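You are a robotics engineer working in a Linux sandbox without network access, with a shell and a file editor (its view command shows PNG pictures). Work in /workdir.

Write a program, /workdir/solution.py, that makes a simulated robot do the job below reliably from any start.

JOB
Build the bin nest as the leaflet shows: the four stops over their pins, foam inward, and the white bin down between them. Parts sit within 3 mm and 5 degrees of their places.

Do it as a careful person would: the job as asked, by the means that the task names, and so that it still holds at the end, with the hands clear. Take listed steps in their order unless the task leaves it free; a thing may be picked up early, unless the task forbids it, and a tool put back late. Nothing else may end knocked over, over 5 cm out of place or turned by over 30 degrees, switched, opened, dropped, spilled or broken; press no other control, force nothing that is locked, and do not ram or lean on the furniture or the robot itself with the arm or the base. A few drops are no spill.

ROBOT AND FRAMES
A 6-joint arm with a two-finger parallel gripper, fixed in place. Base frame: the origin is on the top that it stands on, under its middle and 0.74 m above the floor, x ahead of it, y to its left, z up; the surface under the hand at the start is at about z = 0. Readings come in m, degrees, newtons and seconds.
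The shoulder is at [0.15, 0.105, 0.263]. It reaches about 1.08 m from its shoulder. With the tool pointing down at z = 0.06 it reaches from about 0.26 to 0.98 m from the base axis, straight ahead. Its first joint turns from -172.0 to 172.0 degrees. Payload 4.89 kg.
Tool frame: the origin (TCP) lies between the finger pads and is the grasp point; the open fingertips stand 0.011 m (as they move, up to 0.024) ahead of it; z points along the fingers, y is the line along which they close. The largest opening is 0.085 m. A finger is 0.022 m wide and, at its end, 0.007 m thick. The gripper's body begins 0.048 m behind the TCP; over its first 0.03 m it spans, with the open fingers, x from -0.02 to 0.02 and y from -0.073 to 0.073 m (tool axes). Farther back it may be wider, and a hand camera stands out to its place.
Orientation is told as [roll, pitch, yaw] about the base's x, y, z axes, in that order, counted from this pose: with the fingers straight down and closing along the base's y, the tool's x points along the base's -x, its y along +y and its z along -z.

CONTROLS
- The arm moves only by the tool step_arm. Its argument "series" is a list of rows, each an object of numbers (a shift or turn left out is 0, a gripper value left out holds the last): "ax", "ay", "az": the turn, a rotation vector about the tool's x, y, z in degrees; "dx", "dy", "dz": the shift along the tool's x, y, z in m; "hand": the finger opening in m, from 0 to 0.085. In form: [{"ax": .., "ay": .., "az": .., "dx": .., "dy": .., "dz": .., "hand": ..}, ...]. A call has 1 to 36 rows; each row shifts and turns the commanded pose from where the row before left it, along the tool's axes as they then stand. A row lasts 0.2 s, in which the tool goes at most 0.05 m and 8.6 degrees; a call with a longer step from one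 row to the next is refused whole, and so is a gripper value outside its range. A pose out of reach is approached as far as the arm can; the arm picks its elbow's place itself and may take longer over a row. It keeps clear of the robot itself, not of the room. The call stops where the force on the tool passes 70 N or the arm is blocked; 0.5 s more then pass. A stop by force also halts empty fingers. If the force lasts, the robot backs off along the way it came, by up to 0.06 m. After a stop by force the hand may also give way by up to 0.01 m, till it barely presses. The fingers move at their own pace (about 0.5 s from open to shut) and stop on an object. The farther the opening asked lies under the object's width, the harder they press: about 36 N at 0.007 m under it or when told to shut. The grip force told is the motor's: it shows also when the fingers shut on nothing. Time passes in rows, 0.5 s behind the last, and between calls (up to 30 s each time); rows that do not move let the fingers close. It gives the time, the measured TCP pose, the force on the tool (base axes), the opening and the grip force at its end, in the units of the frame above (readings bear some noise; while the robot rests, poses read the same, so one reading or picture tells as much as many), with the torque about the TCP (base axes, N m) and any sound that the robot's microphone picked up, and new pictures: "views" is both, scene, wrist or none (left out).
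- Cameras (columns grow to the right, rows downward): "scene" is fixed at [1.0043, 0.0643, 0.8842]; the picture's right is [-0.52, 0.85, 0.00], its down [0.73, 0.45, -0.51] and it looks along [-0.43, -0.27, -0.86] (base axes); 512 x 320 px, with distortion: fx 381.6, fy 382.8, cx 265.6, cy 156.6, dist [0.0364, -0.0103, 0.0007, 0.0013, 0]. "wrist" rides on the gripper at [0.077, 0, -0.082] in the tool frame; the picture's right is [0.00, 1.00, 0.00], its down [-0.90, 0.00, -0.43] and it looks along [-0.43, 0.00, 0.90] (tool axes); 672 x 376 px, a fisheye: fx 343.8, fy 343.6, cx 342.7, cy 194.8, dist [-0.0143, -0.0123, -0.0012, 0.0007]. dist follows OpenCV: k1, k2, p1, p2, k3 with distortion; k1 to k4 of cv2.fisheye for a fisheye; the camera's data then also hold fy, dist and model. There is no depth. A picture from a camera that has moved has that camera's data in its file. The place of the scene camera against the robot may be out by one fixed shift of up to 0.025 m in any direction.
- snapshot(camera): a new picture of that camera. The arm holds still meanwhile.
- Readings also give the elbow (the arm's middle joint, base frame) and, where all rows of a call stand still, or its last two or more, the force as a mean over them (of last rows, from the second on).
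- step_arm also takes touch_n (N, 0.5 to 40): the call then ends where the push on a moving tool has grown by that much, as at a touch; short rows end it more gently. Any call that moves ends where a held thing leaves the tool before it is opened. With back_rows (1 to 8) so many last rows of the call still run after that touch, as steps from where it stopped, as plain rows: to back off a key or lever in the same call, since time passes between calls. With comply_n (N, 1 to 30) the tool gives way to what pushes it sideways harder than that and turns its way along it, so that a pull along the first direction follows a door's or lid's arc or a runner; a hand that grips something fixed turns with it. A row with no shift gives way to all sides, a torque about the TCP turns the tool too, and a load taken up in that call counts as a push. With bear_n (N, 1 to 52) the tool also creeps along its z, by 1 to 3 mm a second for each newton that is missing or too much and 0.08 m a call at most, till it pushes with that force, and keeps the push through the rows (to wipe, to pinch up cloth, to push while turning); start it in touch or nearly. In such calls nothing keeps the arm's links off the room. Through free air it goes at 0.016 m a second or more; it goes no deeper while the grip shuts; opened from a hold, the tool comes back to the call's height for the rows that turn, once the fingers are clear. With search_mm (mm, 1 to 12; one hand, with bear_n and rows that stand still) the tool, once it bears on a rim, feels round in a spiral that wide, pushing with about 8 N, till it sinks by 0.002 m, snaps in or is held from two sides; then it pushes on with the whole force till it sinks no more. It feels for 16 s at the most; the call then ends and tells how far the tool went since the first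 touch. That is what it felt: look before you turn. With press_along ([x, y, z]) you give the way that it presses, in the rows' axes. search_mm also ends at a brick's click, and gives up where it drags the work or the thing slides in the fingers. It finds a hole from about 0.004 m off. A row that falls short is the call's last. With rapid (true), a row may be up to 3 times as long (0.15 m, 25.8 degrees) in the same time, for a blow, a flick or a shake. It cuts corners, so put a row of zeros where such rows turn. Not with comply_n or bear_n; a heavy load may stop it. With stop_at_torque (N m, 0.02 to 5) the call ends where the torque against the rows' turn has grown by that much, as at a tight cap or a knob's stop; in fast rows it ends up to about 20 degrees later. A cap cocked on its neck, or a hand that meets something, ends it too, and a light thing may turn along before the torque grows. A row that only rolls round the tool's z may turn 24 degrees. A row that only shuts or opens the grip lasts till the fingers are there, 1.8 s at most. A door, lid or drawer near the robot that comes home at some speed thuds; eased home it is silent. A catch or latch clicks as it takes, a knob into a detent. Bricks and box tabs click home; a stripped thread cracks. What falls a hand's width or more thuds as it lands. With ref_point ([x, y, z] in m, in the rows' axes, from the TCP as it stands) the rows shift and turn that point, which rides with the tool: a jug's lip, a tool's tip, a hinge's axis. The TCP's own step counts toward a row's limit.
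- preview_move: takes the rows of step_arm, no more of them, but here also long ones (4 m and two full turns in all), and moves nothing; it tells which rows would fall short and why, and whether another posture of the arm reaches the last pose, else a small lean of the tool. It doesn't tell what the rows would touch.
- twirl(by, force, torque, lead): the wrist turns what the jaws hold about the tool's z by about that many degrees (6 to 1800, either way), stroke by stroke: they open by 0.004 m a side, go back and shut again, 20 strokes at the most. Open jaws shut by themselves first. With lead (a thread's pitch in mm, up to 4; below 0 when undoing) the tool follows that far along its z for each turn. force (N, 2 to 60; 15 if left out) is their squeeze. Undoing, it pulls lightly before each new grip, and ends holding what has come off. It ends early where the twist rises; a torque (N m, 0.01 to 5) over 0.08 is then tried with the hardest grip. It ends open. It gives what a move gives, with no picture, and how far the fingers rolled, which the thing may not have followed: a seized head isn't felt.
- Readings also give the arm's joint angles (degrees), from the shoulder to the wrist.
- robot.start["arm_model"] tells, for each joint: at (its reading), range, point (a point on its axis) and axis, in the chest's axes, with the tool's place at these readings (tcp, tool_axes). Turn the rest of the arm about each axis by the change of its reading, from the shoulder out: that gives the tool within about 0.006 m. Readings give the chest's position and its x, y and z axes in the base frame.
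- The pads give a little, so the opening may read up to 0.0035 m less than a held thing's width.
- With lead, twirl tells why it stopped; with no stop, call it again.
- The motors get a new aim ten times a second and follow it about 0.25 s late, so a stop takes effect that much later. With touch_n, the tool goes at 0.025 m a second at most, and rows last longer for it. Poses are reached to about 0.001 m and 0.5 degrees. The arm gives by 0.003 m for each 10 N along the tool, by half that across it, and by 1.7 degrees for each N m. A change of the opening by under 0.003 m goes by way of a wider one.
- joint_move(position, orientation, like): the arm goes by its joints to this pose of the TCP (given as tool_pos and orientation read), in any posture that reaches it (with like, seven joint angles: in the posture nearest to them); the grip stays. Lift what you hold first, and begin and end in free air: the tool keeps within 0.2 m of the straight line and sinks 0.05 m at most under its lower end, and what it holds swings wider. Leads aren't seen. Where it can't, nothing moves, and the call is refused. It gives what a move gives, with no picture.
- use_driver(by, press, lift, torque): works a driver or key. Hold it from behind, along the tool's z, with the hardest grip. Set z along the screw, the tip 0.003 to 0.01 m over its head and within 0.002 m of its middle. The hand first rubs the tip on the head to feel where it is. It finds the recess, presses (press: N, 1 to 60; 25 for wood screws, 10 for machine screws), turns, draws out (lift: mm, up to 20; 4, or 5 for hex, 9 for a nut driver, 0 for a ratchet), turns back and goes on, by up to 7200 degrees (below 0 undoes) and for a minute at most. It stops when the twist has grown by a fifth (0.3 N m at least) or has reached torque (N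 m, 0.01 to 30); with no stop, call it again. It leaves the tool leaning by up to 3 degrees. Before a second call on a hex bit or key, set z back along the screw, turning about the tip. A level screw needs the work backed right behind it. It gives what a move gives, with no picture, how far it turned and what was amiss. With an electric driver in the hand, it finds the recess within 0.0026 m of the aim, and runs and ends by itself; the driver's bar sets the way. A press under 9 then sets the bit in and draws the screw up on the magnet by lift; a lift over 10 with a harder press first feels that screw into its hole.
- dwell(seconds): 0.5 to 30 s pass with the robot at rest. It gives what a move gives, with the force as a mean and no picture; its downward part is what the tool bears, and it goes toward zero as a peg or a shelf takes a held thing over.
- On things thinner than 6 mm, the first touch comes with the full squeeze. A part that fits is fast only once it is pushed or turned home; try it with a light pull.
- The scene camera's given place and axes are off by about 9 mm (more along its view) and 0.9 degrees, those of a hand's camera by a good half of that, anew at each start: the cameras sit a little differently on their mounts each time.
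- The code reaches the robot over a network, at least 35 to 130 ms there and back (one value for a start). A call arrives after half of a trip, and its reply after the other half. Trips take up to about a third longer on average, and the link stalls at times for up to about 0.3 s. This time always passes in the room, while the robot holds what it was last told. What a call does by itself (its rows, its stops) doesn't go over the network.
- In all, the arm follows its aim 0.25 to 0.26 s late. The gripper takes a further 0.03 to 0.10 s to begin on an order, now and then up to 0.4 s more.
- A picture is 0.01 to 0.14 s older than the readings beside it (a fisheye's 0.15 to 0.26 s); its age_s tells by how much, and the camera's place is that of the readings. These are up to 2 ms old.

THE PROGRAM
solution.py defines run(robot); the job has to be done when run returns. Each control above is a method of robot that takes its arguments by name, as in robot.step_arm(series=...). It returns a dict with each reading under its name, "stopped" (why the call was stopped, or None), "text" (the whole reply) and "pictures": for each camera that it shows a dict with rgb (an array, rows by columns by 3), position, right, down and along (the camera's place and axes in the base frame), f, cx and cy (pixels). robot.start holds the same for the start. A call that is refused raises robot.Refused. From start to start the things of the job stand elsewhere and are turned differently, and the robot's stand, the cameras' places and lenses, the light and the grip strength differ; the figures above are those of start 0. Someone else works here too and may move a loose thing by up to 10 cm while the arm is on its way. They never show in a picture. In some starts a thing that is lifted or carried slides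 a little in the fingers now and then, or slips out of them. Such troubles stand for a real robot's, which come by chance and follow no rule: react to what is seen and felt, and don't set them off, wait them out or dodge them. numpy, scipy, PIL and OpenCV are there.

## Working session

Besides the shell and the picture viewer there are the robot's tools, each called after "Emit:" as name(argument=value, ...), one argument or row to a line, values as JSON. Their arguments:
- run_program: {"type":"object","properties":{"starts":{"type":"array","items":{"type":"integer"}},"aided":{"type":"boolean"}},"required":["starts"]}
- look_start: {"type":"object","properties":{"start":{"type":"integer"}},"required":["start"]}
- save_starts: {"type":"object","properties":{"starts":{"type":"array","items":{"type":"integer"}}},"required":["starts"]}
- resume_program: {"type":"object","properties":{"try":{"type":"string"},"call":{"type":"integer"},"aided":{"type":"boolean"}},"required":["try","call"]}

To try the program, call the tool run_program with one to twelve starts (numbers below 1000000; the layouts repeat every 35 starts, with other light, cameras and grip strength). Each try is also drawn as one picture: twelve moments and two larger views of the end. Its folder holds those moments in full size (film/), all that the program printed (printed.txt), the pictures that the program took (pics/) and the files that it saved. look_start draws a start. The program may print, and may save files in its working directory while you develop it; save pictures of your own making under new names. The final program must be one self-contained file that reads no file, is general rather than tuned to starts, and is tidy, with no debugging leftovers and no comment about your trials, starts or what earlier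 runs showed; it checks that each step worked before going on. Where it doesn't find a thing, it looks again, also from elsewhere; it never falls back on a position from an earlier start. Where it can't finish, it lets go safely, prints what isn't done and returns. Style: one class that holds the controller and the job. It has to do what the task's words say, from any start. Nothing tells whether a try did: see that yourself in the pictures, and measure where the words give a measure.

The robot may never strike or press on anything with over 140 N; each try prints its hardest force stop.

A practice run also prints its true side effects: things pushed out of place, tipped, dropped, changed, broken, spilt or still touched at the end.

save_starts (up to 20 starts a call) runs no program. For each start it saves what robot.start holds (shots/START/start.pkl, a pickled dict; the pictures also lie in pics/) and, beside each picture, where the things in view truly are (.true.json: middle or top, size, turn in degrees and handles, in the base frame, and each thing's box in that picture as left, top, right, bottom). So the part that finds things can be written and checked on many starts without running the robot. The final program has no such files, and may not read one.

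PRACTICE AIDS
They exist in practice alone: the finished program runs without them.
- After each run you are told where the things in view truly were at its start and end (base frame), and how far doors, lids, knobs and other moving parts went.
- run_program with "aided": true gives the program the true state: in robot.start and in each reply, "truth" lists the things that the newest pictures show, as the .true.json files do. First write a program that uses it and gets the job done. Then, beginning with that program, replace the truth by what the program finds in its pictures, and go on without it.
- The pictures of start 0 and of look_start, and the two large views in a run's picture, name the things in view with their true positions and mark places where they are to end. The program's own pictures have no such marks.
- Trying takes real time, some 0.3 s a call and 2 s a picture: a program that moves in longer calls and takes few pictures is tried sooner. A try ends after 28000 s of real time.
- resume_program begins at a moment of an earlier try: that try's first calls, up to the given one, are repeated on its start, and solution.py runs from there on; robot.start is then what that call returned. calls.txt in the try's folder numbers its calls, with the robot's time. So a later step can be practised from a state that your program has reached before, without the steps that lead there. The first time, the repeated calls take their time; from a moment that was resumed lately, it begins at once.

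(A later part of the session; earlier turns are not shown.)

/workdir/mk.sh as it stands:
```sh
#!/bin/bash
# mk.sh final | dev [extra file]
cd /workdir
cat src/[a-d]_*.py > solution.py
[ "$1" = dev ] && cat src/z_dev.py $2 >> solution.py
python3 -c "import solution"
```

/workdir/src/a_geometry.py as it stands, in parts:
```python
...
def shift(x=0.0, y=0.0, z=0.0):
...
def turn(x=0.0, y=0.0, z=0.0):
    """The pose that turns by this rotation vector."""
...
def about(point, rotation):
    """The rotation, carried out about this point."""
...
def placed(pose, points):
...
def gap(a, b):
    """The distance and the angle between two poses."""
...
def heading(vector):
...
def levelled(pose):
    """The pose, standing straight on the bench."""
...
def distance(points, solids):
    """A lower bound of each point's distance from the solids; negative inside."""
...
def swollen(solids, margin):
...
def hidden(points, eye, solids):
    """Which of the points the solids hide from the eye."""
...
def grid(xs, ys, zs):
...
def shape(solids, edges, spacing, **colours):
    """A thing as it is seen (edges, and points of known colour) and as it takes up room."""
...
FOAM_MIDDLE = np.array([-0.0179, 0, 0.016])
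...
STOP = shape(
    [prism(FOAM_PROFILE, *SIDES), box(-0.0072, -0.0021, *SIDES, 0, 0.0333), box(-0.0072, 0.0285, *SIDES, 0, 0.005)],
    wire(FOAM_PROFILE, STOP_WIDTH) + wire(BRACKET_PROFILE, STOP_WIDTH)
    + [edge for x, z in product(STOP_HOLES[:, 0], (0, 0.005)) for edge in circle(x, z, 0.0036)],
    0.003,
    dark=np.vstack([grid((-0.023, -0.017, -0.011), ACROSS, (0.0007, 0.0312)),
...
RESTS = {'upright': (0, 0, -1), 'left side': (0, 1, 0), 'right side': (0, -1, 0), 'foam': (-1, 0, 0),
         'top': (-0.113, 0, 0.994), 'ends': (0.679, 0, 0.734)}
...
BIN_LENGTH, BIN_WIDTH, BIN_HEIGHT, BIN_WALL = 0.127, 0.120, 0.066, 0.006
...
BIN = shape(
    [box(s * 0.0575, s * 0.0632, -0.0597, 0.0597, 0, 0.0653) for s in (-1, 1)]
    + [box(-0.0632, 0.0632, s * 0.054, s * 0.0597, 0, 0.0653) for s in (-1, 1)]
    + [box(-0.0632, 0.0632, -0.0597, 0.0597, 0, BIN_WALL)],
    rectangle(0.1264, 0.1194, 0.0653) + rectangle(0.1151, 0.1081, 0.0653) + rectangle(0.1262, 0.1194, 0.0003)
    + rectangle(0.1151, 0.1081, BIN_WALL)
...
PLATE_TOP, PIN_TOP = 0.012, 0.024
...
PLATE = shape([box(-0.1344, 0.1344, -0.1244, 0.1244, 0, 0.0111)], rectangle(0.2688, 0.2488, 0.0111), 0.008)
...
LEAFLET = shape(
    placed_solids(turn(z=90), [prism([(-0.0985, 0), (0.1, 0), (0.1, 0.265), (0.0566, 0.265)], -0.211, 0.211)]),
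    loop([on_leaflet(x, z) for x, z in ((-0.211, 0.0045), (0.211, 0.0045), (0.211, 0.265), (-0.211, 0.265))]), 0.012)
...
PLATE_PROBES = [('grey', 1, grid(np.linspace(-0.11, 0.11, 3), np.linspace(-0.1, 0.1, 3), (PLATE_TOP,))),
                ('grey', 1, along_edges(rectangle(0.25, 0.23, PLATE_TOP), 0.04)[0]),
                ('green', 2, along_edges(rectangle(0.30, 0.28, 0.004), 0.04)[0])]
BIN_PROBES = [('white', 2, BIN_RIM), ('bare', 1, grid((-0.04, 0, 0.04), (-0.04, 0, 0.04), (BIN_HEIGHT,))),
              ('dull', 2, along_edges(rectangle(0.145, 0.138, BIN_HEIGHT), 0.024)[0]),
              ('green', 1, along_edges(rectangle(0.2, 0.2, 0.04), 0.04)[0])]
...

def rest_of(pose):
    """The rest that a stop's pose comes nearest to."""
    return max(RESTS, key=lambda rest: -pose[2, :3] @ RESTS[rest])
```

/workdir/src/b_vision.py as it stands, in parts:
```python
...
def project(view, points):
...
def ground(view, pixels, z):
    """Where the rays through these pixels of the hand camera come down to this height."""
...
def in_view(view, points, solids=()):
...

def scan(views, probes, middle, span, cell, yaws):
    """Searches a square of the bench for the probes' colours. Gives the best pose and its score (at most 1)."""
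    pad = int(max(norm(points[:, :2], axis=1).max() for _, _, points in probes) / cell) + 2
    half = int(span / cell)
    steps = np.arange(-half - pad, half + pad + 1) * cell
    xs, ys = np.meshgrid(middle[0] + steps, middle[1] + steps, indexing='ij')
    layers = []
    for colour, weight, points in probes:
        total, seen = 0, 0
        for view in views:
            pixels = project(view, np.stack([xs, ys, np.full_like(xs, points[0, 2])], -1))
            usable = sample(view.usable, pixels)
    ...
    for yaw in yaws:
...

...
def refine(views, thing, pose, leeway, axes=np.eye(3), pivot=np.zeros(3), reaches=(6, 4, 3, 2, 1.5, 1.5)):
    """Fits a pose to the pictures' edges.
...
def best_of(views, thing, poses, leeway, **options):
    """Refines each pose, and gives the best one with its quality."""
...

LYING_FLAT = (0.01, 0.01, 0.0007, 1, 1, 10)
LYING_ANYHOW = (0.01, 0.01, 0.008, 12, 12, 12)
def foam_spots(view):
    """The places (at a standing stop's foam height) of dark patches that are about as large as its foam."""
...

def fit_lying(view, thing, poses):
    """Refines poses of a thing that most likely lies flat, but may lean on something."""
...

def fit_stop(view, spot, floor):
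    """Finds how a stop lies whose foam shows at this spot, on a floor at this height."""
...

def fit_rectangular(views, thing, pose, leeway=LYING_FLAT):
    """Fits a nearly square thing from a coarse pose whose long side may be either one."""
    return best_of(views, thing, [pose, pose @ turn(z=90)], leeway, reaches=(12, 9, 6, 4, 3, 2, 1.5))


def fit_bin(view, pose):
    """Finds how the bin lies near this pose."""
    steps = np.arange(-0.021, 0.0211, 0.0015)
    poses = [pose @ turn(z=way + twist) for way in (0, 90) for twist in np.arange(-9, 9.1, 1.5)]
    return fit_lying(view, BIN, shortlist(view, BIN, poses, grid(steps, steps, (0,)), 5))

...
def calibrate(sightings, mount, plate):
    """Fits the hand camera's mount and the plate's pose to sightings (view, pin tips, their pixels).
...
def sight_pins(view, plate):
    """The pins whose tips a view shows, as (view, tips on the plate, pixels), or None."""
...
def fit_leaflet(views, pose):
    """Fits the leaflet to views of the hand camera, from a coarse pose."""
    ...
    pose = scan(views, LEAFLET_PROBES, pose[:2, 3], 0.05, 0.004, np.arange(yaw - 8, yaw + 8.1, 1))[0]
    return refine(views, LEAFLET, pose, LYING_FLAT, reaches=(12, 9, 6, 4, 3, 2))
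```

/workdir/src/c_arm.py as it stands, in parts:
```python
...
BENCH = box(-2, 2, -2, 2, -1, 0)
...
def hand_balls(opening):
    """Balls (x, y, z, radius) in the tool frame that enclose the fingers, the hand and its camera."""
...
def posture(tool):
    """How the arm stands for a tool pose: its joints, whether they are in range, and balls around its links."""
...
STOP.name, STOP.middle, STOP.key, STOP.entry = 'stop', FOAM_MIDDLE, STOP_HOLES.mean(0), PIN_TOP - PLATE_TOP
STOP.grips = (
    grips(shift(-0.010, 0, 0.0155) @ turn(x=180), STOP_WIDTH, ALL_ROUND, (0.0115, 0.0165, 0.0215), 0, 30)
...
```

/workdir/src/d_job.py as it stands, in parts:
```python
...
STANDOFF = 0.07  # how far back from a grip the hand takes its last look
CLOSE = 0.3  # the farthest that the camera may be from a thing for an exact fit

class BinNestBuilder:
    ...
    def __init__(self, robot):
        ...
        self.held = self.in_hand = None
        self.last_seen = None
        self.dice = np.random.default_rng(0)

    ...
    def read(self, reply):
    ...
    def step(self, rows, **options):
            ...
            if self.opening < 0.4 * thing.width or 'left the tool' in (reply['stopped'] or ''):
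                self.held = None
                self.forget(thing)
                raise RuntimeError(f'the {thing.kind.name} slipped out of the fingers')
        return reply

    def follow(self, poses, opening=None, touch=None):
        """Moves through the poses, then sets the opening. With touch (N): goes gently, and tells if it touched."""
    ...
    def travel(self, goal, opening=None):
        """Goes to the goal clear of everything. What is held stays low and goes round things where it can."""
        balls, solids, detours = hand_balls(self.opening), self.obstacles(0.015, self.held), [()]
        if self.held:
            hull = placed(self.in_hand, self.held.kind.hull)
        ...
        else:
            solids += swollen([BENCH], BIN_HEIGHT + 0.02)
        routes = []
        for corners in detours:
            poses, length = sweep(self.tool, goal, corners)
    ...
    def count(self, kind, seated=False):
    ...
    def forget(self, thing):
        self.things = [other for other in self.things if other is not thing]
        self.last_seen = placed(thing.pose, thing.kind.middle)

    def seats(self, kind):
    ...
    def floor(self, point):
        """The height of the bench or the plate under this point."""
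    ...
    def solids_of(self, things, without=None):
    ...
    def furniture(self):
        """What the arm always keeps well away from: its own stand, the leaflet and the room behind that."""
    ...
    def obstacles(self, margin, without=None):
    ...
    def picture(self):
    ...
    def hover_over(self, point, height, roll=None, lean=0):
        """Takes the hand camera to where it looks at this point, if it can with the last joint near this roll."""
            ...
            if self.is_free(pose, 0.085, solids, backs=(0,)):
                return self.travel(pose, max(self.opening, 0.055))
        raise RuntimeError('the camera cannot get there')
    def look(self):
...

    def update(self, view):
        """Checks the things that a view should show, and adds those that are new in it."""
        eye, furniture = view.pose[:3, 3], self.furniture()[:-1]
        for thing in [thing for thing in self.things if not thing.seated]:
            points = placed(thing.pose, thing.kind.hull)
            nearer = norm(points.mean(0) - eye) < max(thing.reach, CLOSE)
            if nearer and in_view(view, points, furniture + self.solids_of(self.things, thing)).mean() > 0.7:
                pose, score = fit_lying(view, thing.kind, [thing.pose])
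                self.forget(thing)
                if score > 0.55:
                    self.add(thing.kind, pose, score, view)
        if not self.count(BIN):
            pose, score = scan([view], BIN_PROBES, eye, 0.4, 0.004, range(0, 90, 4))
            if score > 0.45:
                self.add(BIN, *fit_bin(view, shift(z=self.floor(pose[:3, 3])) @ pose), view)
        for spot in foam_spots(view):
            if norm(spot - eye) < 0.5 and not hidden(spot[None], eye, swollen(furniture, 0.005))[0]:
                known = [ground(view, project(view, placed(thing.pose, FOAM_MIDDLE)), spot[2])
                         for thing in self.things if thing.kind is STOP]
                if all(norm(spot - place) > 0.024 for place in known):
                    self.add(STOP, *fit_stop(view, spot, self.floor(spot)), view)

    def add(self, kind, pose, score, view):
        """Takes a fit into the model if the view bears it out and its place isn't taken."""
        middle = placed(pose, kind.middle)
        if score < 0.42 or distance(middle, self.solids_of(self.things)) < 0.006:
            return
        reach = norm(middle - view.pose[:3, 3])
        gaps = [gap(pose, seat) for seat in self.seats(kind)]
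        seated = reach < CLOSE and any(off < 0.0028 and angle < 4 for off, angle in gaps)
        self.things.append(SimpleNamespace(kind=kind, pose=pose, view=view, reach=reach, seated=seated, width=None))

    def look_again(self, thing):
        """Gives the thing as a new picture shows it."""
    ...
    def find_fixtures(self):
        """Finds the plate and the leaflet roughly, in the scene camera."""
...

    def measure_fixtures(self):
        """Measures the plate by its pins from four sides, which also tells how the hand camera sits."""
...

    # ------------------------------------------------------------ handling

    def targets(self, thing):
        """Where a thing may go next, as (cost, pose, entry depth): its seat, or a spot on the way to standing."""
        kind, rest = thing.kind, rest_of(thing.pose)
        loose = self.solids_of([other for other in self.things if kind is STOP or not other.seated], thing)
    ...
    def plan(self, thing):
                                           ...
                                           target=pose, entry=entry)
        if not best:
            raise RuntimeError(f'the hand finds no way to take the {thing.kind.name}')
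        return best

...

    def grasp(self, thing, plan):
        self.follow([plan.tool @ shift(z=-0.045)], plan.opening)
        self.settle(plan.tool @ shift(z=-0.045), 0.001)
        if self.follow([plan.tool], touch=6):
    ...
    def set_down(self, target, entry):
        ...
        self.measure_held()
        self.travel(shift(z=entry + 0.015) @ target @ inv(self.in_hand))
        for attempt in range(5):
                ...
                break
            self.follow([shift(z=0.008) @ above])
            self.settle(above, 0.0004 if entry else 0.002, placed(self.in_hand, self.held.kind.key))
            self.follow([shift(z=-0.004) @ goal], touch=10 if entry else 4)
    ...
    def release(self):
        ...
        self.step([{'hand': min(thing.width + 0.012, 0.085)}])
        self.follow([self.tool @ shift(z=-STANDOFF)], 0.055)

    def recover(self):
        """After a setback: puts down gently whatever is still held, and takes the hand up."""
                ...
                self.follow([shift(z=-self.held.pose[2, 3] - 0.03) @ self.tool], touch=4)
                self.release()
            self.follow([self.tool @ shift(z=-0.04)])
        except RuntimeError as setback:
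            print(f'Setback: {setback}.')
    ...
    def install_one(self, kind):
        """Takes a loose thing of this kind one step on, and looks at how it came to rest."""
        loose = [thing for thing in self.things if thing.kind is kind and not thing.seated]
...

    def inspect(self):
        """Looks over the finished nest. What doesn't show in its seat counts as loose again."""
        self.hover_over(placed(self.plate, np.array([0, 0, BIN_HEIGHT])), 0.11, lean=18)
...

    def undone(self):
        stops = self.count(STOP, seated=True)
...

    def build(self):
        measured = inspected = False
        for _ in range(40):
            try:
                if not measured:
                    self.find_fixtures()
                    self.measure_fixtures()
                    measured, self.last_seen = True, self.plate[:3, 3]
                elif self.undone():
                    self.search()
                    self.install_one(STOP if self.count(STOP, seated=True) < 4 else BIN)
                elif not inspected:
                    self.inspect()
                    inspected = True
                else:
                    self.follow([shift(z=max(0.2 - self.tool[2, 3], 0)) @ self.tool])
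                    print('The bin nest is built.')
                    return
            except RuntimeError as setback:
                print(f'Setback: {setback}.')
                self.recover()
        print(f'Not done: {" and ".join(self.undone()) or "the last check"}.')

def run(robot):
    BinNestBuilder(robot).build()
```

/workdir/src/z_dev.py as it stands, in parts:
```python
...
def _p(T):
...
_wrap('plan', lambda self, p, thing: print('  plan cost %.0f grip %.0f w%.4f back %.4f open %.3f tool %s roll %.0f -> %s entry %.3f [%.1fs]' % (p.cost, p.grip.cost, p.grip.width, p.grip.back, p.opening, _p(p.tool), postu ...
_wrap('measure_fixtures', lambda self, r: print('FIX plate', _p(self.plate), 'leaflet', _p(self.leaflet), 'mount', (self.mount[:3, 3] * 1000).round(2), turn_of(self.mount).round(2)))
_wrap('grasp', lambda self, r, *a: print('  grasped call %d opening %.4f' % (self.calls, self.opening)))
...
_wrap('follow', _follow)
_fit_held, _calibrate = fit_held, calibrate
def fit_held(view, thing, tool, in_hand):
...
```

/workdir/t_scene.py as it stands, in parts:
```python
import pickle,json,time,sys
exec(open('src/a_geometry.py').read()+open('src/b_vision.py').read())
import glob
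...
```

```bash
cd /workdir; cat runs/009_start0/printed.txt | cut -c1-210 | head -120; python3 - <<'E'
import pickle
for i,l in enumerate(pickle.load(open('runs/009_start0/log.pkl','rb'))):
    print(i,l['call'],[(t['centre'],t['yaw']) for t in l['truth'] if 'plate' in t['name']])
E
```

```text
 pic 0 call 3 t=4 tool (0.4619 -0.3111 0.3301 yaw 180.0 tilt 0.0)
 pic 1 call 5 t=9 tool (0.5541 -0.2961 0.1821 yaw -90.1 tilt 0.2)
 pic 2 call 7 t=15 tool (0.6006 -0.2781 0.1754 yaw -164.8 tilt 17.8)
 pic 3 call 9 t=20 tool (0.5563 -0.2844 0.1825 yaw 89.9 tilt 0.4)
 pic 4 call 11 t=26 tool (0.5086 -0.2910 0.1748 yaw 0.2 tilt 18.1)
CAL tips [8, 8, 8, 8, 8] ok 40 median 0.24
    add stop pic 1 q0.71 d0.36 upright (0.7621 -0.2468 -0.0040 yaw 44.0 tilt 2.4)  ERR 3.6 3.8 -4.0 yaw 0.0 (true tilt 1)
    add stop pic 1 q0.67 d0.44 upright (0.8686 -0.2341 0.0002 yaw -101.4 tilt 0.9)  ERR -0.5 1.2 0.2 yaw -0.4 (true tilt 1)
    add stop pic 1 q0.70 d0.41 upright (0.3424 -0.1484 -0.0001 yaw 62.2 tilt 0.3)  ERR 0.3 -1.5 -0.1 yaw -1.8 (true tilt 1)
    rej stop pic 2 q0.39 d0.33 foam (0.6736 -0.1096 0.0287 yaw -45.0 tilt 89.8)  ERR -29.7 -15.7 11.6 yaw 105.0 (true tilt 1)
    add stop pic 3 q0.77 d0.34 upright (0.7611 -0.2498 -0.0040 yaw 45.6 tilt 2.0)  ERR 2.5 0.9 -4.0 yaw 1.6 (true tilt 1)
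    add stop pic 3 q0.70 d0.41 upright (0.8685 -0.2340 0.0002 yaw -102.8 tilt 1.3)  ERR -0.7 1.4 0.2 yaw -1.8 (true tilt 1)
    add stop pic 3 q0.67 d0.35 upright (0.3426 -0.1479 0.0001 yaw 61.8 tilt 1.1)  ERR 0.6 -1.2 0.1 yaw -2.2 (true tilt 1)
    rej stop pic 3 q0.16 d0.39 ends (0.2952 -0.3509 0.0233 yaw -101.5 tilt 42.3)  ERR -44.6 -192.7 -6.3 yaw -165.5 (true tilt 1)
    rej stop pic 4 q0.38 d0.33 top (0.3896 -0.4315 0.0340 yaw -66.7 tilt 6.8)  ERR 48.4 -286.4 0.1 yaw -130.7 (true tilt 1)
FIX plate (0.5500 -0.2899 0.0000 yaw 0.3 tilt 0.0) leaflet (0.5957 -0.6263 -0.0000 yaw 178.4 tilt 0.1) mount [   2.74  -37.26 -107.53] [ 0.17 -0.14 -0.58]
 pic 5 call 13 t=35 tool (0.5566 -0.2905 0.1697 yaw -15.2 tilt 0.1)
    add stop pic 5 q0.67 d0.33 upright (0.7125 -0.1066 0.0003 yaw -149.1 tilt 0.7)  ERR -1.3 0.4 0.3 yaw 0.9 (true tilt 1)
    rej stop pic 5 q0.18 d0.42 foam (0.2739 -0.3148 0.0286 yaw -133.3 tilt 90.0)  ERR -57.9 -181.4 11.6 yaw 162.7 (true tilt 1)
 pic 6 call 15 t=41 tool (0.5554 -0.2893 0.1697 yaw 14.8 tilt 0.4)
 pic 7 call 17 t=46 tool (0.5531 -0.4538 0.1710 yaw 75.3 tilt 0.3)
    rej stop pic 7 q0.22 d0.38 top (0.2740 -0.4223 0.0339 yaw 116.8 tilt 6.4)  ERR -68.8 -273.7 0.0 yaw 52.8 (true tilt 1)
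 pic 8 call 19 t=53 tool (0.5433 -0.1183 0.1684 yaw 164.6 tilt 0.1)
 pic 9 call 21 t=59 tool (0.2724 -0.2861 0.1691 yaw 75.3 tilt 0.3)
    add bin pic 9 q0.66 d0.31 upright (0.2419 -0.3795 0.0005 yaw 31.1 tilt 0.1)  ERR 1.0 0.5 0.5 yaw 0.1 (true tilt 0)
    rej stop pic 9 q0.20 d0.49 foam (-0.1272 -0.3325 0.0286 yaw -118.6 tilt 89.9)  ERR -453.2 -179.9 11.6 yaw 177.4 (true tilt 1)
    rej stop pic 9 q0.28 d0.51 foam (-0.1274 -0.3768 0.0286 yaw 136.3 tilt 89.9)  ERR -452.6 -231.7 11.6 yaw 72.3 (true tilt 1)
 pic 10 call 23 t=65 tool (0.3338 -0.1747 0.1356 yaw 89.8 tilt 0.2)
    add stop pic 10 q0.73 d0.22 upright (0.3421 -0.1467 0.0002 yaw 63.8 tilt 1.5)  ERR -0.0 -0.2 0.1 yaw -0.2 (true tilt 1)
  plan cost 7 grip 0 w0.0284 back 0.0115 open 0.054 tool (0.3375 -0.1564 0.0269 yaw 63.8 tilt 1.5) roll 61 -> (0.5496 -0.2000 0.0120 yaw 90.3 tilt 0.0) entry 0.012 [0.2s]
 pic 11 call 26 t=70 tool (0.3366 -0.1584 0.0966 yaw 64.1 tilt 1.6)
    add stop pic 11 q0.42 d0.24 left side (0.3120 -0.2480 0.0119 yaw 68.3 tilt 89.3)  ERR -4.8 -7.6 -5.3 yaw 1.3 (true tilt 1)
Setback: the stop is not where it was.
 pic 12 call 29 t=79 tool (0.7303 -0.1060 0.1359 yaw 105.2 tilt 0.2)
    add stop pic 12 q0.73 d0.32 upright (0.7599 -0.2542 -0.0037 yaw 45.8 tilt 2.1)  ERR 1.3 -3.4 -3.8 yaw 1.8 (true tilt 1)
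    add stop pic 12 q0.72 d0.23 upright (0.7137 -0.1070 0.0003 yaw -150.1 tilt 1.4)  ERR 0.0 0.1 0.3 yaw -0.1 (true tilt 1)
  plan cost 11 grip 0 w0.0284 back 0.0115 open 0.054 tool (0.7229 -0.1018 0.0271 yaw -150.1 tilt 1.4) roll -50 -> (0.4566 -0.2904 0.0120 yaw -179.7 tilt 0.0) entry 0.012 [0.2s]
 pic 13 call 31 t=85 tool (0.7257 -0.1023 0.0959 yaw -150.2 tilt 1.3)
    add stop pic 13 q0.69 d0.29 upright (0.8699 -0.2348 0.0001 yaw -101.6 tilt 1.9)  ERR 0.7 0.7 0.1 yaw -0.6 (true tilt 1)
    add stop pic 13 q0.67 d0.24 upright (0.7614 -0.2517 -0.0031 yaw 45.7 tilt 2.4)  ERR 2.8 -1.0 -3.1 yaw 1.7 (true tilt 1)
    add stop pic 13 q0.77 d0.19 upright (0.7135 -0.1069 0.0005 yaw -149.6 tilt 1.9)  ERR 0.0 0.4 0.5 yaw 0.4 (true tilt 1)
  plan cost 8 grip 0 w0.0284 back 0.0115 open 0.054 tool (0.7230 -0.1014 0.0271 yaw -149.6 tilt 1.9) roll -50 -> (0.4566 -0.2904 0.0120 yaw -179.7 tilt 0.0) entry 0.012 [0.2s]
  grasped call 35 opening 0.0293
 pic 14 call 36 t=93 tool (0.7240 -0.1020 0.0457 yaw -149.7 tilt 1.8)
    held q0.61 moved [0.36 0.38 0.6 ] turn [-0.   0.9  0.1] ERR -0.2 0.1 0.2 yaw 0.2 (true tilt 1)
 pic 15 call 38 t=100 tool (0.4664 -0.2908 0.0682 yaw -179.1 tilt 0.7)
    held q0.45 moved [ 0.03  0.04 -0.03] turn [ 0.1  0.2 -0. ] ERR 0.5 0.4 0.3 yaw -0.2 (true tilt 1)
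  settle 1 calls miss [-0.19 -0.23 -0.69] ang 0.36
  TOUCH call 41 off [0.5 0.2 4.7] [0.0, 1.8, 1.1]
  released call 44
 pic 16 call 45 t=109 tool (0.4660 -0.2909 0.1101 yaw -179.9 tilt 1.1)
    add stop pic 16 q0.68 d0.19 upright (0.4568 -0.2902 0.0127 yaw -179.8 tilt 1.4) SEATED ERR 0.2 -0.3 0.7 yaw 0.2 (true tilt 1)
Setback: the hand finds no way to take the stop.
Setback: the hand finds no way to take the stop.
Setback: the hand finds no way to take the stop.
Setback: the hand finds no way to take the stop.
Setback: the hand finds no way to take the stop.
  plan cost 21 grip 10 w0.0284 back 0.0165 open 0.054 tool (0.7532 -0.2594 0.0285 yaw 45.7 tilt 2.4) roll 103 -> (0.6434 -0.2894 0.0120 yaw 0.3 tilt 0.0) entry 0.012 [0.7s]
 pic 17 call 52 t=138 tool (0.7501 -0.2598 0.0977 yaw 45.9 tilt 2.4)
    add stop pic 17 q0.81 d0.19 upright (0.7589 -0.2504 0.0001 yaw 44.1 tilt 2.4)  ERR 0.4 0.1 0.1 yaw 0.1 (true tilt 1)
    rej stop pic 17 q0.10 d0.20 ends (0.6820 -0.1918 0.0229 yaw 129.5 tilt 43.1)  ERR -68.6 50.3 -6.5 yaw 85.5 (true tilt 1)
    rej stop pic 17 q0.19 d0.21 foam (0.6840 -0.2726 0.0286 yaw -66.4 tilt 89.7)  ERR -74.2 -38.6 11.6 yaw -110.4 (true tilt 1)
  plan cost 6 grip 0 w0.0284 back 0.0115 open 0.054 tool (0.7509 -0.2581 0.0266 yaw 44.1 tilt 2.4) roll 104 -> (0.6434 -0.2894 0.0120 yaw 0.3 tilt 0.0) entry 0.012 [0.2s]
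  grasped call 57 opening 0.0289
 pic 18 call 58 t=148 tool (0.7507 -0.2584 0.0448 yaw 44.0 tilt 2.4)
    held q0.77 moved [0.04 0.2  0.35] turn [ 0.  -0.5 -0.1] ERR 0.5 -0.2 -0.0 yaw 0.1 (true tilt 1)
 pic 19 call 60 t=152 tool (0.6335 -0.2890 0.0656 yaw 0.2 tilt 0.4)
    held q0.72 moved [-0.04 -0.04 -0.02] turn [-0.  0. -0.] ERR -0.3 -0.1 0.4 yaw 0.3 (true tilt 1)
  settle 1 calls miss [-0.15 -0.15 -0.57] ang 0.05
  TOUCH call 63 off [-0.  -0.2  4.2] [-0.3, 0.4, 0.1]
  released call 66
 pic 20 call 67 t=161 tool (0.6327 -0.2893 0.1111 yaw 0.7 tilt 0.7)
    add stop pic 20 q0.70 d0.19 upright (0.6436 -0.2902 0.0126 yaw -0.2 tilt 1.5) SEATED ERR 0.1 -0.3 0.6 yaw 0.8 (true tilt 1)
    rej stop pic 20 q0.47 d0.30 upright (0.4711 -0.2909 0.0139 yaw 177.6 tilt 1.5)  ERR 14.0 -1.3 1.9 yaw -2.4 (true tilt 1)
    rej stop pic 20 q0.25 d0.28 upright (0.4983 -0.2922 0.0120 yaw 177.4 tilt 0.7)  ERR 41.3 -2.4 0.0 yaw -2.6 (true tilt 1)
  plan cost 17 grip 0 w0.0284 back 0.0115 open 0.054 tool (0.8716 -0.2242 0.0269 yaw -101.6 tilt 1.9) roll -103 -> (0.5505 -0.3798 0.0120 yaw -89.7 tilt 0.0) entry 0.012 [0.4s]
 pic 21 call 70 t=175 tool (0.8718 -0.2208 0.0997 yaw -101.7 tilt 1.7)
    add stop pic 21 q0.70 d0.19 upright (0.8691 -0.2360 0.0004 yaw -100.7 tilt 2.2)  ERR 0.2 -0.4 0.4 yaw 0.3 (true tilt 1)
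  plan cost 10 grip 0 w0.0284 back 0.0115 open 0.054 tool (0.8711 -0.2252 0.0270 yaw -100.7 tilt 2.2) roll -103 -> (0.5505 -0.3798 0.0120 yaw -89.7 tilt 0.0) entry 0.012 [0.2s]
  grasped call 75 opening 0.0292
 pic 22 call 76 t=184 tool (0.8710 -0.2254 0.0450 yaw -100.9 tilt 2.2)
    held q0.71 moved [-0.14 -0.05  0.62] turn [ 0.2 -0.4 -0.3] ERR -0.1 0.4 -0.1 yaw 0.4 (true tilt 1)
   STOPPED 77 stopped in row 23: the held thing left the tool; the commanded pose is now the measured one [0.1, -0.1, 0.4]
Setback: the stop slipped out of the fingers.
 pic 23 call 81 t=196 tool (0.6142 -0.3937 0.1695 yaw -150.1 tilt 0.4)
    add stop pic 23 q0.75 d0.31 upright (0.4323 -0.2719 0.0123 yaw 171.8 tilt 1.3)  ERR -0.3 -1.0 0.3 yaw 1.8 (true tilt 1)
    add stop pic 23 q0.72 d0.29 upright (0.6171 -0.2907 0.0122 yaw -7.3 tilt 1.1)  ERR -0.2 0.3 0.2 yaw -0.3 (true tilt 1)
    add stop pic 23 q0.67 d0.28 upright (0.6781 -0.4227 0.0002 yaw -120.5 tilt 1.0)  ERR 0.1 0.6 0.2 yaw -0.5 (true tilt 1)
Traceback (most recent call last):
  File "solution.py", line 1246, in run
    b.build()
    ~~~~~~~^^
  File "solution.py", line 1165, in build
    self.search()
    ~~~~~~~~~~~^^
  File "solution.py", line 1008, in search
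    self.look()
    ~~~~~~~~~^^
  File "solution.py", line 910, in look
    self.update(view)
    ~~~~~~~~~~~^^^^^^
  File "solution.py", line 933, in update
    self.add(STOP, *fit_stop(view, spot, self.floor(spot)), view)
                    ~~~~~~~~^^^^^^^^^^^^^^^^^^^^^^^^^^^^^^
  File "solution.py", line 543, in fit_stop
    return fit_lying(view, STOP, shortlist(view, STOP, poses, grid(steps, steps, (0,)), 8))
                                 ~~~~~~~~~^^^^^^^^^^^^^^^^^^^^^^^^^^^^^^^^^^^^^^^^^^^^^^^^
  File "solution.py", line 497, in shortlist
    scores = edges.sum(0) / (len(ways) + 20) * colour_scores(view, thing, pose, offsets)
                                               ~~~~~~~~~~~~~^^^^^^^^^^^^^^^^^^^^^^^^^^^^
  File "solution.py", line 454, in colour_scores
    usable = sample(view.usable, pixels)
  File "solution.py", line 341, in sample
    flat = pixels.reshape(-1, pixels.shape[-2], 2).astype(np.float32)
           ~~~~~~~~~~~~~~^^^^^^^^^^^^^^^^^^^^^^^^^
ValueError: cannot reshape array of size 0 into shape (0,2)

END calls 81 pics 24 t=196 cpu 50
0 3 [([0.55, -0.29, 0.012], 180.0)]
1 5 [([0.55, -0.29, 0.012], 180.0)]
2 7 [([0.55, -0.29, 0.012], 180.0)]
3 9 [([0.55, -0.29, 0.012], 180.0)]
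4 11 [([0.55, -0.29, 0.012], 180.0)]
5 13 [([0.55, -0.29, 0.012], 180.0)]
6 15 [([0.55, -0.29, 0.012], 180.0)]
7 17 [([0.55, -0.29, 0.012], 180.0)]
8 19 [([0.55, -0.29, 0.012], 180.0)]
9 21 [([0.55, -0.29, 0.012], 180.0)]
10 23 [([0.55, -0.29, 0.012], 180.0)]
11 26 [([0.55, -0.29, 0.012], 180.0)]
12 29 [([0.55, -0.29, 0.012], 180.0)]
13 31 [([0.55, -0.29, 0.012], 180.0)]
14 36 [([0.55, -0.29, 0.012], 180.0)]
15 38 [([0.55, -0.29, 0.012], 180.0)]
16 45 [([0.55, -0.29, 0.012], -180.0)]
17 52 [([0.55, -0.29, 0.012], -180.0)]
18 58 [([0.55, -0.29, 0.012], -180.0)]
19 60 [([0.55, -0.29, 0.012], -180.0)]
20 67 [([0.55, -0.29, 0.012], -180.0)]
21 70 [([0.55, -0.29, 0.012], -180.0)]
22 76 [([0.55, -0.29, 0.012], -180.0)]
23 81 [([0.525, -0.281, 0.012], 174.0)]
```

View /workdir/runs/009_start0/film.png

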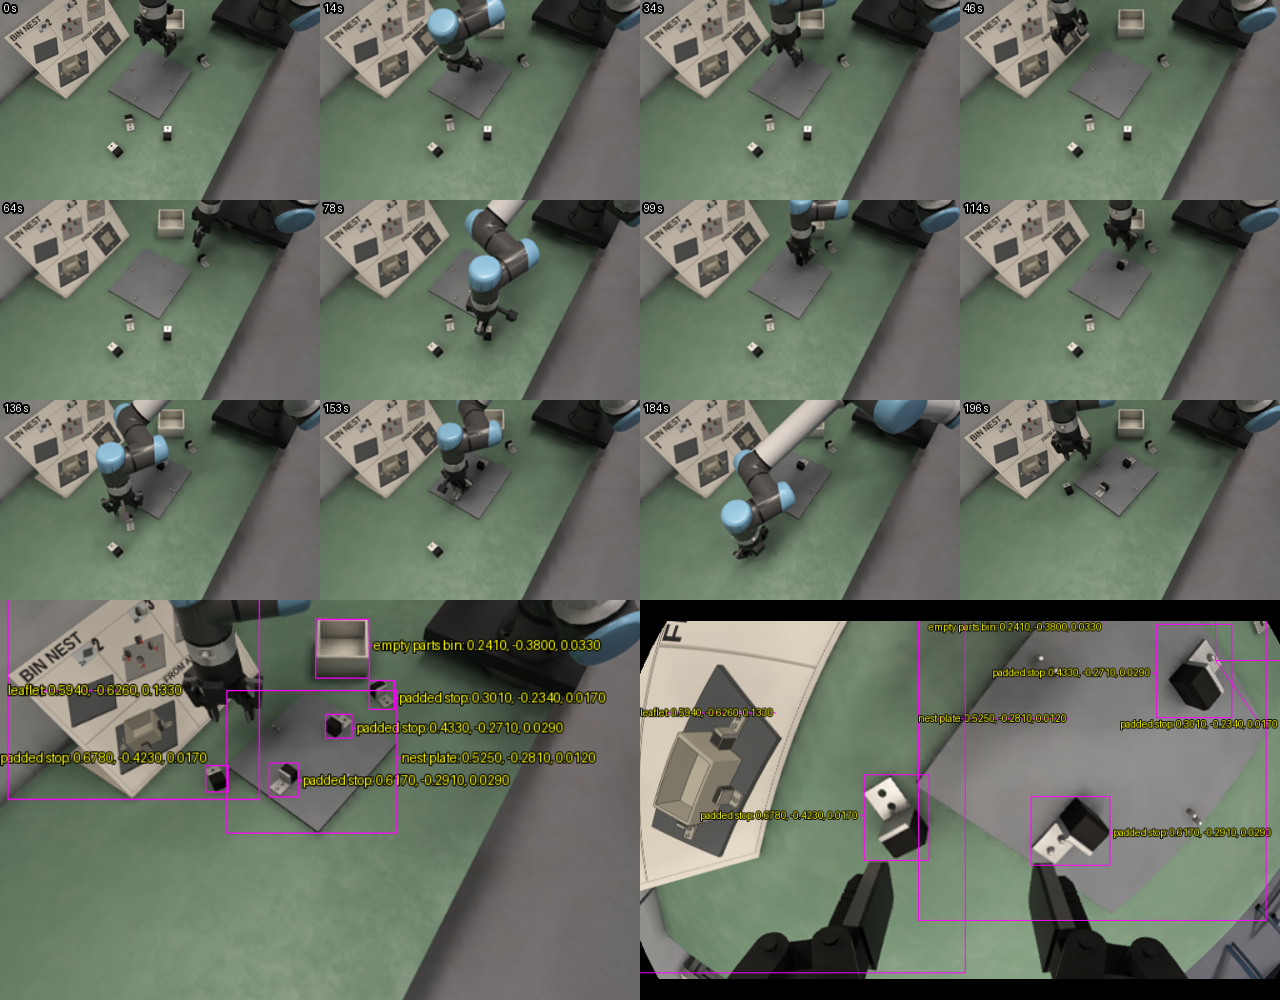

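```bash
cd /workdir; python3 - <<'E'
b=open('src/b_vision.py').read()
b=b.replace('''    flat = pixels.reshape(-1, pixels.shape[-2], 2).astype(np.float32)
    if not flat.size:
        return np.zeros(pixels.shape[:-1] + image.shape[2:])
''','''    if not pixels.size:
        return np.zeros(pixels.shape[:-1] + image.shape[2:])
    flat = pixels.reshape(-1, pixels.shape[-2], 2).astype(np.float32)
''')
b=b.replace('''def scan(views,''','''def blank_out(view, solids):
    """Marks those parts of a view of the bench as unusable that the solids fill."""
    height, width = view.usable.shape
    pixels = np.mgrid[1.5:width:4, 1.5:height:4].T
    covered = hidden(ground(view, pixels.reshape(-1, 2), 0.015), view.pose[:3, 3], solids).reshape(pixels.shape[:2])
    view.usable *= cv2.resize(np.float32(~covered), (width, height), interpolation=cv2.INTER_NEAREST)


def scan(views,''')
old=b[b.index('def fit_lying('):b.index('def fit_stop(')]
new='''def laid_flat(thing, pose, floor, eye):
    """The pose in which a thing rests on the floor that, from the eye, looks most like this one."""
    middle = placed(pose, thing.middle)
    flat = np.eye(4)
    down = pose[:3, :3] @ thing.rests[rest_of(thing, pose)]
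    flat[:3, :3] = Rotation.align_vectors([[0, 0, -1]], [down])[0].as_matrix()
    flat = about(middle, flat) @ pose
    ray = middle - eye
    return shift(*ray * (floor - placed(flat, thing.hull)[:, 2].min()) / min(ray[2], -0.02)) @ flat


def fit_lying(view, thing, poses, floor):
    """Refines poses of a thing that most likely lies flat on a floor at this height, but may lean on something."""
    flat = best_of([view], thing, [laid_flat(thing, pose, floor, view.pose[:3, 3]) for pose in poses], LYING_FLAT,
                   pivot=thing.middle)
    leaning = best_of([view], thing, poses, LYING_ANYHOW, pivot=thing.middle, reaches=(7, 6, 5, 4, 3, 2, 1.5))
    possible = placed(leaning[0], thing.hull)[:, 2].min() > -0.002
    return leaning if possible and leaning[1] > flat[1] + 0.06 else flat


'''
b=b.replace(old,new)
b=b.replace("grid(steps, steps, (0,)), 8))","grid(steps, steps, (0,)), 8), floor)")
b=b.replace("def fit_bin(view, pose):","def fit_bin(view, pose, floor):").replace("grid(steps, steps, (0,)), 5))","grid(steps, steps, (0,)), 5), floor)")
b=b.replace("poses = [pose @ turn(z=way + twist)","poses = [shift(z=floor) @ pose @ turn(z=way + twist)")
b=b.replace("def fit_rectangular(views, thing, pose, leeway=LYING_FLAT):\n    \"\"\"Fits a nearly square thing from a coarse pose whose long side may be either one.\"\"\"\n    return best_of(views, thing, [pose, pose @ turn(z=90)], leeway, reaches=(12, 9, 6, 4, 3, 2, 1.5))",
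 "def fit_plate(views, pose, leeway=LYING_FLAT):\n    \"\"\"Fits the plate's edges from a coarse pose, whose long side may be either one.\"\"\"\n    pose, score = best_of(views, PLATE, [pose, pose @ turn(z=90)], leeway, reaches=(12, 9, 6, 4, 3, 2, 1.5))\n    return levelled(pose), score")
b=b.replace("LYING_FLAT = (0.01, 0.01, 0.0007, 1, 1, 10)","FIXED_LEVEL = (0.01, 0.01, 0, 0, 0, 10)\nLYING_FLAT = (0.01, 0.01, 0.0007, 1, 1, 10)")
b=b.replace("return refine(views, LEAFLET, pose, LYING_FLAT,","return refine(views, LEAFLET, pose, FIXED_LEVEL,")
open('src/b_vision.py','w').write(b)

a=open('src/a_geometry.py').read()
a=a.replace('''def rest_of(pose):
    """The rest that a stop's pose comes nearest to."""
    return max(RESTS, key=lambda rest: -pose[2, :3] @ RESTS[rest])''','''def rest_of(thing, pose):
    """The rest that a thing's pose comes nearest to."""
    return max(thing.rests, key=lambda rest: -pose[2, :3] @ thing.rests[rest])''')
open('src/a_geometry.py','w').write(a)
c=open('src/c_arm.py').read()
c=c.replace("STOP.grips = (","STOP.rests, BIN.rests = RESTS, {'upright': RESTS['upright']}\nSTOP.grips = (")
open('src/c_arm.py','w').write(c)

d=open('src/d_job.py').read()
def rep(start,end,new):
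    global d
    i=d.index(start); j=d.index(end,i); d=d[:i]+new+d[j:]
d=d.replace("CLOSE = 0.3  #","CARRY_HEIGHT = 0.05  # low, but such that a stop that slips falls clear of the fingers\nCLOSE = 0.32  #")
d=d.replace("        self.last_seen = None\n","        self.calibrated, self.disturbed, self.lost_at = False, False, []\n")
d=d.replace("""                self.held = None
                self.forget(thing)
""","""                self.held, self.lost_at = None, [placed(thing.pose, thing.kind.middle)]
                self.forget(thing)
""")
d=d.replace("        self.last_seen = placed(thing.pose, thing.kind.middle)\n","")
d=d.replace("""        balls, solids, detours = hand_balls(self.opening), self.obstacles(0.015, self.held), [()]
""","""        balls, detours = hand_balls(self.opening), [()]
        solids = self.obstacles(0.015, self.held) + swollen([BENCH], CARRY_HEIGHT if self.held else BIN_HEIGHT + 0.02)
""").replace("""        else:
            solids += swollen([BENCH], BIN_HEIGHT + 0.02)
""","")
d=d.replace("return self.travel(pose, max(self.opening, 0.055))","return self.travel(pose, 0.085)")
rep("    def update(self, view):","    def look_again(",'''    def update(self, view):
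        """Checks the things that a view should show, and adds those that are new in it."""
        eye = view.pose[:3, 3]
        blank_out(view, swollen(self.furniture()[:-1], 0.003))
        for thing in [thing for thing in self.things if not thing.seated]:
            middle = placed(thing.pose, thing.kind.middle)
            shown = in_view(view, placed(thing.pose, thing.kind.hull), self.solids_of(self.things, thing)).mean()
            if shown > 0.7 and norm(middle - eye) < np.clip(thing.reach, CLOSE, 0.45):
                pose, score = fit_lying(view, thing.kind, [thing.pose], self.floor(middle))
                self.forget(thing)
                if score > 0.55:
                    self.add(thing.kind, pose, score, view)
        if not self.count(BIN):
            pose, score = scan([view], BIN_PROBES, eye, 0.4, 0.004, range(0, 90, 4))
            if score > 0.4:
                self.add(BIN, *fit_bin(view, pose, self.floor(pose[:3, 3])), view)
        for spot in foam_spots(view):
            known = [ground(view, project(view, placed(thing.pose, FOAM_MIDDLE)), spot[2])
                     for thing in self.things if thing.kind is STOP]
            if norm(spot - eye) < 0.5 and all(norm(spot - place) > 0.024 for place in known):
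                self.add(STOP, *fit_stop(view, spot, self.floor(spot)), view)

    def add(self, kind, pose, score, view):
        """Takes a fit into the model if the view bears it out and its place isn't taken."""
        middle = placed(pose, kind.middle)
        if score < 0.42 or distance(middle, self.solids_of(self.things)) < 0.006:
            return
        reach = norm(middle - view.pose[:3, 3]) if score > 0.5 else np.inf
        gaps = [gap(pose, seat) for seat in self.seats(kind)]
        seated = reach < CLOSE and any(off < 0.0028 and angle < 4 for off, angle in gaps)
        self.things.append(SimpleNamespace(kind=kind, pose=pose, view=view, reach=reach, seated=seated, width=None))

''')
d=d.replace("""        self.forget(thing)
        raise RuntimeError(f'the {thing.kind.name} is not where it was')""","""        self.forget(thing)
        self.lost_at = [middle]
        raise RuntimeError(f'the {thing.kind.name} is not where it was')""")
rep("    def measure_fixtures(self):","    # ------------------------------------------------------------ handling",'''    def circle_plate(self, view):
        """Finds the plate in a view from above, then takes views of it from four sides."""
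        rough, score = scan([view], PLATE_PROBES, self.plate[:2, 3], 0.14, 0.004, range(0, 180, 3))
        if score < 0.55:
            raise RuntimeError('the hand camera does not find the plate')
        if not self.calibrated:
            self.leaflet = shift(*(rough - self.plate)[:3, 3]) @ self.leaflet
        self.plate = fit_plate([view], rough)[0]
        views, side = [], np.sign(posture(self.tool).roll) or 1
        for x, roll, lean in ((0.1, 135, 0), (-0.1, 45, 18), (0.1, -45, 18), (-0.1, -135, 0)):
            self.hover_over(placed(self.plate, np.array([x, 0, PLATE_TOP])), 0.17, side * roll, lean)
            views.append(self.picture())
        return views

    def measure_fixtures(self):
        """Measures the plate by its pins, which also tells how the hand camera sits, and then the leaflet."""
        over = self.plate[:3, 3] + 0.06 * self.tool[:3, 0] - self.tool[:3, 3]
        self.follow([shift(*over[:2]) @ self.tool])
        first = self.picture()
        views = [first] + self.circle_plate(first)
        sightings = [sighting for sighting in (sight_pins(view, self.plate) for view in views) if sighting]
        mount, plate, explained = calibrate(sightings, self.mount, self.plate) if sightings else (None, None, 0)
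        if explained < 18:
            raise RuntimeError('the pins are not clearly seen')
        self.mount, self.plate, self.calibrated = mount, plate, True
        for view in views:
            view.pose = view.hand @ self.mount
        self.leaflet = fit_leaflet(views, self.leaflet)
        for view in views[1:]:
            self.update(view)

    def inspect(self):
        """Looks over the nest: whether the plate is still in its place, and what sits on it."""
        self.hover_over(placed(self.plate, np.array([0, 0, PLATE_TOP])), 0.165, lean=20)
        views = [self.picture()]
        plate, score = fit_plate(views, self.plate, FIXED_LEVEL)
        off, angle = gap(plate, self.plate)
        if score < 0.35 or off > 0.0012 or angle > 0.6:
            views = self.circle_plate(views[0])
            self.plate, self.things = fit_plate(views, self.plate, FIXED_LEVEL)[0], []
        for thing in self.things:
            if thing.seated:
                thing.seated, thing.reach = False, np.inf
        for view in views:
            self.update(view)
        self.disturbed = False

    def search(self):
        """Looks over the bench, each time from other sides, until the four stops and the bin are known."""
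        places = placed(self.plate, grid((0,), (0,), (0,)) + [(x, y, 0) for y in (0, -0.16, 0.16) for x in (-0.3, 0.3)]
                        + []) if False else placed(self.plate, grid((-0.3, 0.3, 0), (0, -0.16, 0.16), (0,)))
        places = sorted(places, key=lambda place: abs(placed(inv(self.plate), place)[1].round(2)))
        for place in self.lost_at + places:
            if self.count(STOP) >= 4 and self.count(BIN):
                break
            try:
                self.hover_over(place * [1, 1, 0], 0.17, posture(self.tool).roll + self.dice.uniform(-70, 70))
            except RuntimeError:
                continue
            self.look()
        self.lost_at = []

''')
rep("        places = placed(self.plate, grid((0,), (0,), (0,))","        for place in self.lost_at",'''        places = [placed(self.plate, np.array([x, y, 0])) for y in (0, -0.16, 0.16) for x in (-0.3, 0.3, 0)]
''')
d=d.replace("kind, rest = thing.kind, rest_of(thing.pose)","kind, rest = thing.kind, rest_of(thing.kind, thing.pose)")
d=d.replace("""        if not best:
            raise""","""        if not best:
            thing.reach = np.inf
            raise""")
d=d.replace("""    def grasp(self, thing, plan):
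""","""    def grasp(self, thing, plan):
        self.disturbed = True
""")
d=d.replace("self.travel(shift(z=entry + 0.015) @ target @ inv(self.in_hand))","self.travel(shift(z=max(entry + 0.015, CARRY_HEIGHT - PLATE_TOP)) @ target @ inv(self.in_hand))")
d=d.replace("            self.follow([shift(z=0.008) @ above])\n","            if self.follow([shift(z=0.012) @ above, above], touch=6):\n                self.follow([shift(z=0.012) @ self.tool])\n                continue\n")
d=d.replace("self.follow([self.tool @ shift(z=-STANDOFF)], 0.055)","self.follow([self.tool @ shift(z=-STANDOFF)])")
d=d.replace("""            self.release()
            self.look_again(thing)
""","""            self.release()
""").replace(", and looks at how it came to rest","")
rep('''    def inspect(self):
        """Looks over the finished nest.''',"    def undone(","")
rep("    def build(self):","def run(robot)",'''    def build(self):
        for _ in range(60):
            try:
                if not self.calibrated:
                    self.find_fixtures()
                    self.measure_fixtures()
                elif self.disturbed:
                    self.inspect()
                elif self.undone():
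                    self.search()
                    self.install_one(STOP if self.count(STOP, seated=True) < 4 else BIN)
                else:
                    print('The bin nest is built.')
                    return
            except RuntimeError as setback:
                print(f'Setback: {setback}.')
                self.recover()
        print(f'Not done: {" and ".join(self.undone()) or "the last check"}.')


''')
open('src/d_job.py','w').write(d)
z=open('src/z_dev.py').read()
z=z.replace("rest_of(pose)","rest_of(kind, pose)")
z=z.replace("_fit_held, _calibrate = fit_held, calibrate","""_fit_held, _calibrate, _fit_plate = fit_held, calibrate, fit_plate
def fit_plate(views, pose, *a):
    p, q = _fit_plate(views, pose, *a)
    print('    plate n%d q%.2f %s change %.1f mm %.2f' % (len(views), q, _p(p), gap(p, pose)[0] * 1000, gap(p, pose)[1]))
    return p, q""")
z=z.replace("print('FIX plate', _p(self.plate),","print('FIX plate', _p(self.plate), '%.2f' % heading(self.plate[:3, 0]),")
open('src/z_dev.py','w').write(z)
E
./mk.sh dev
```

```text
(no output)
```

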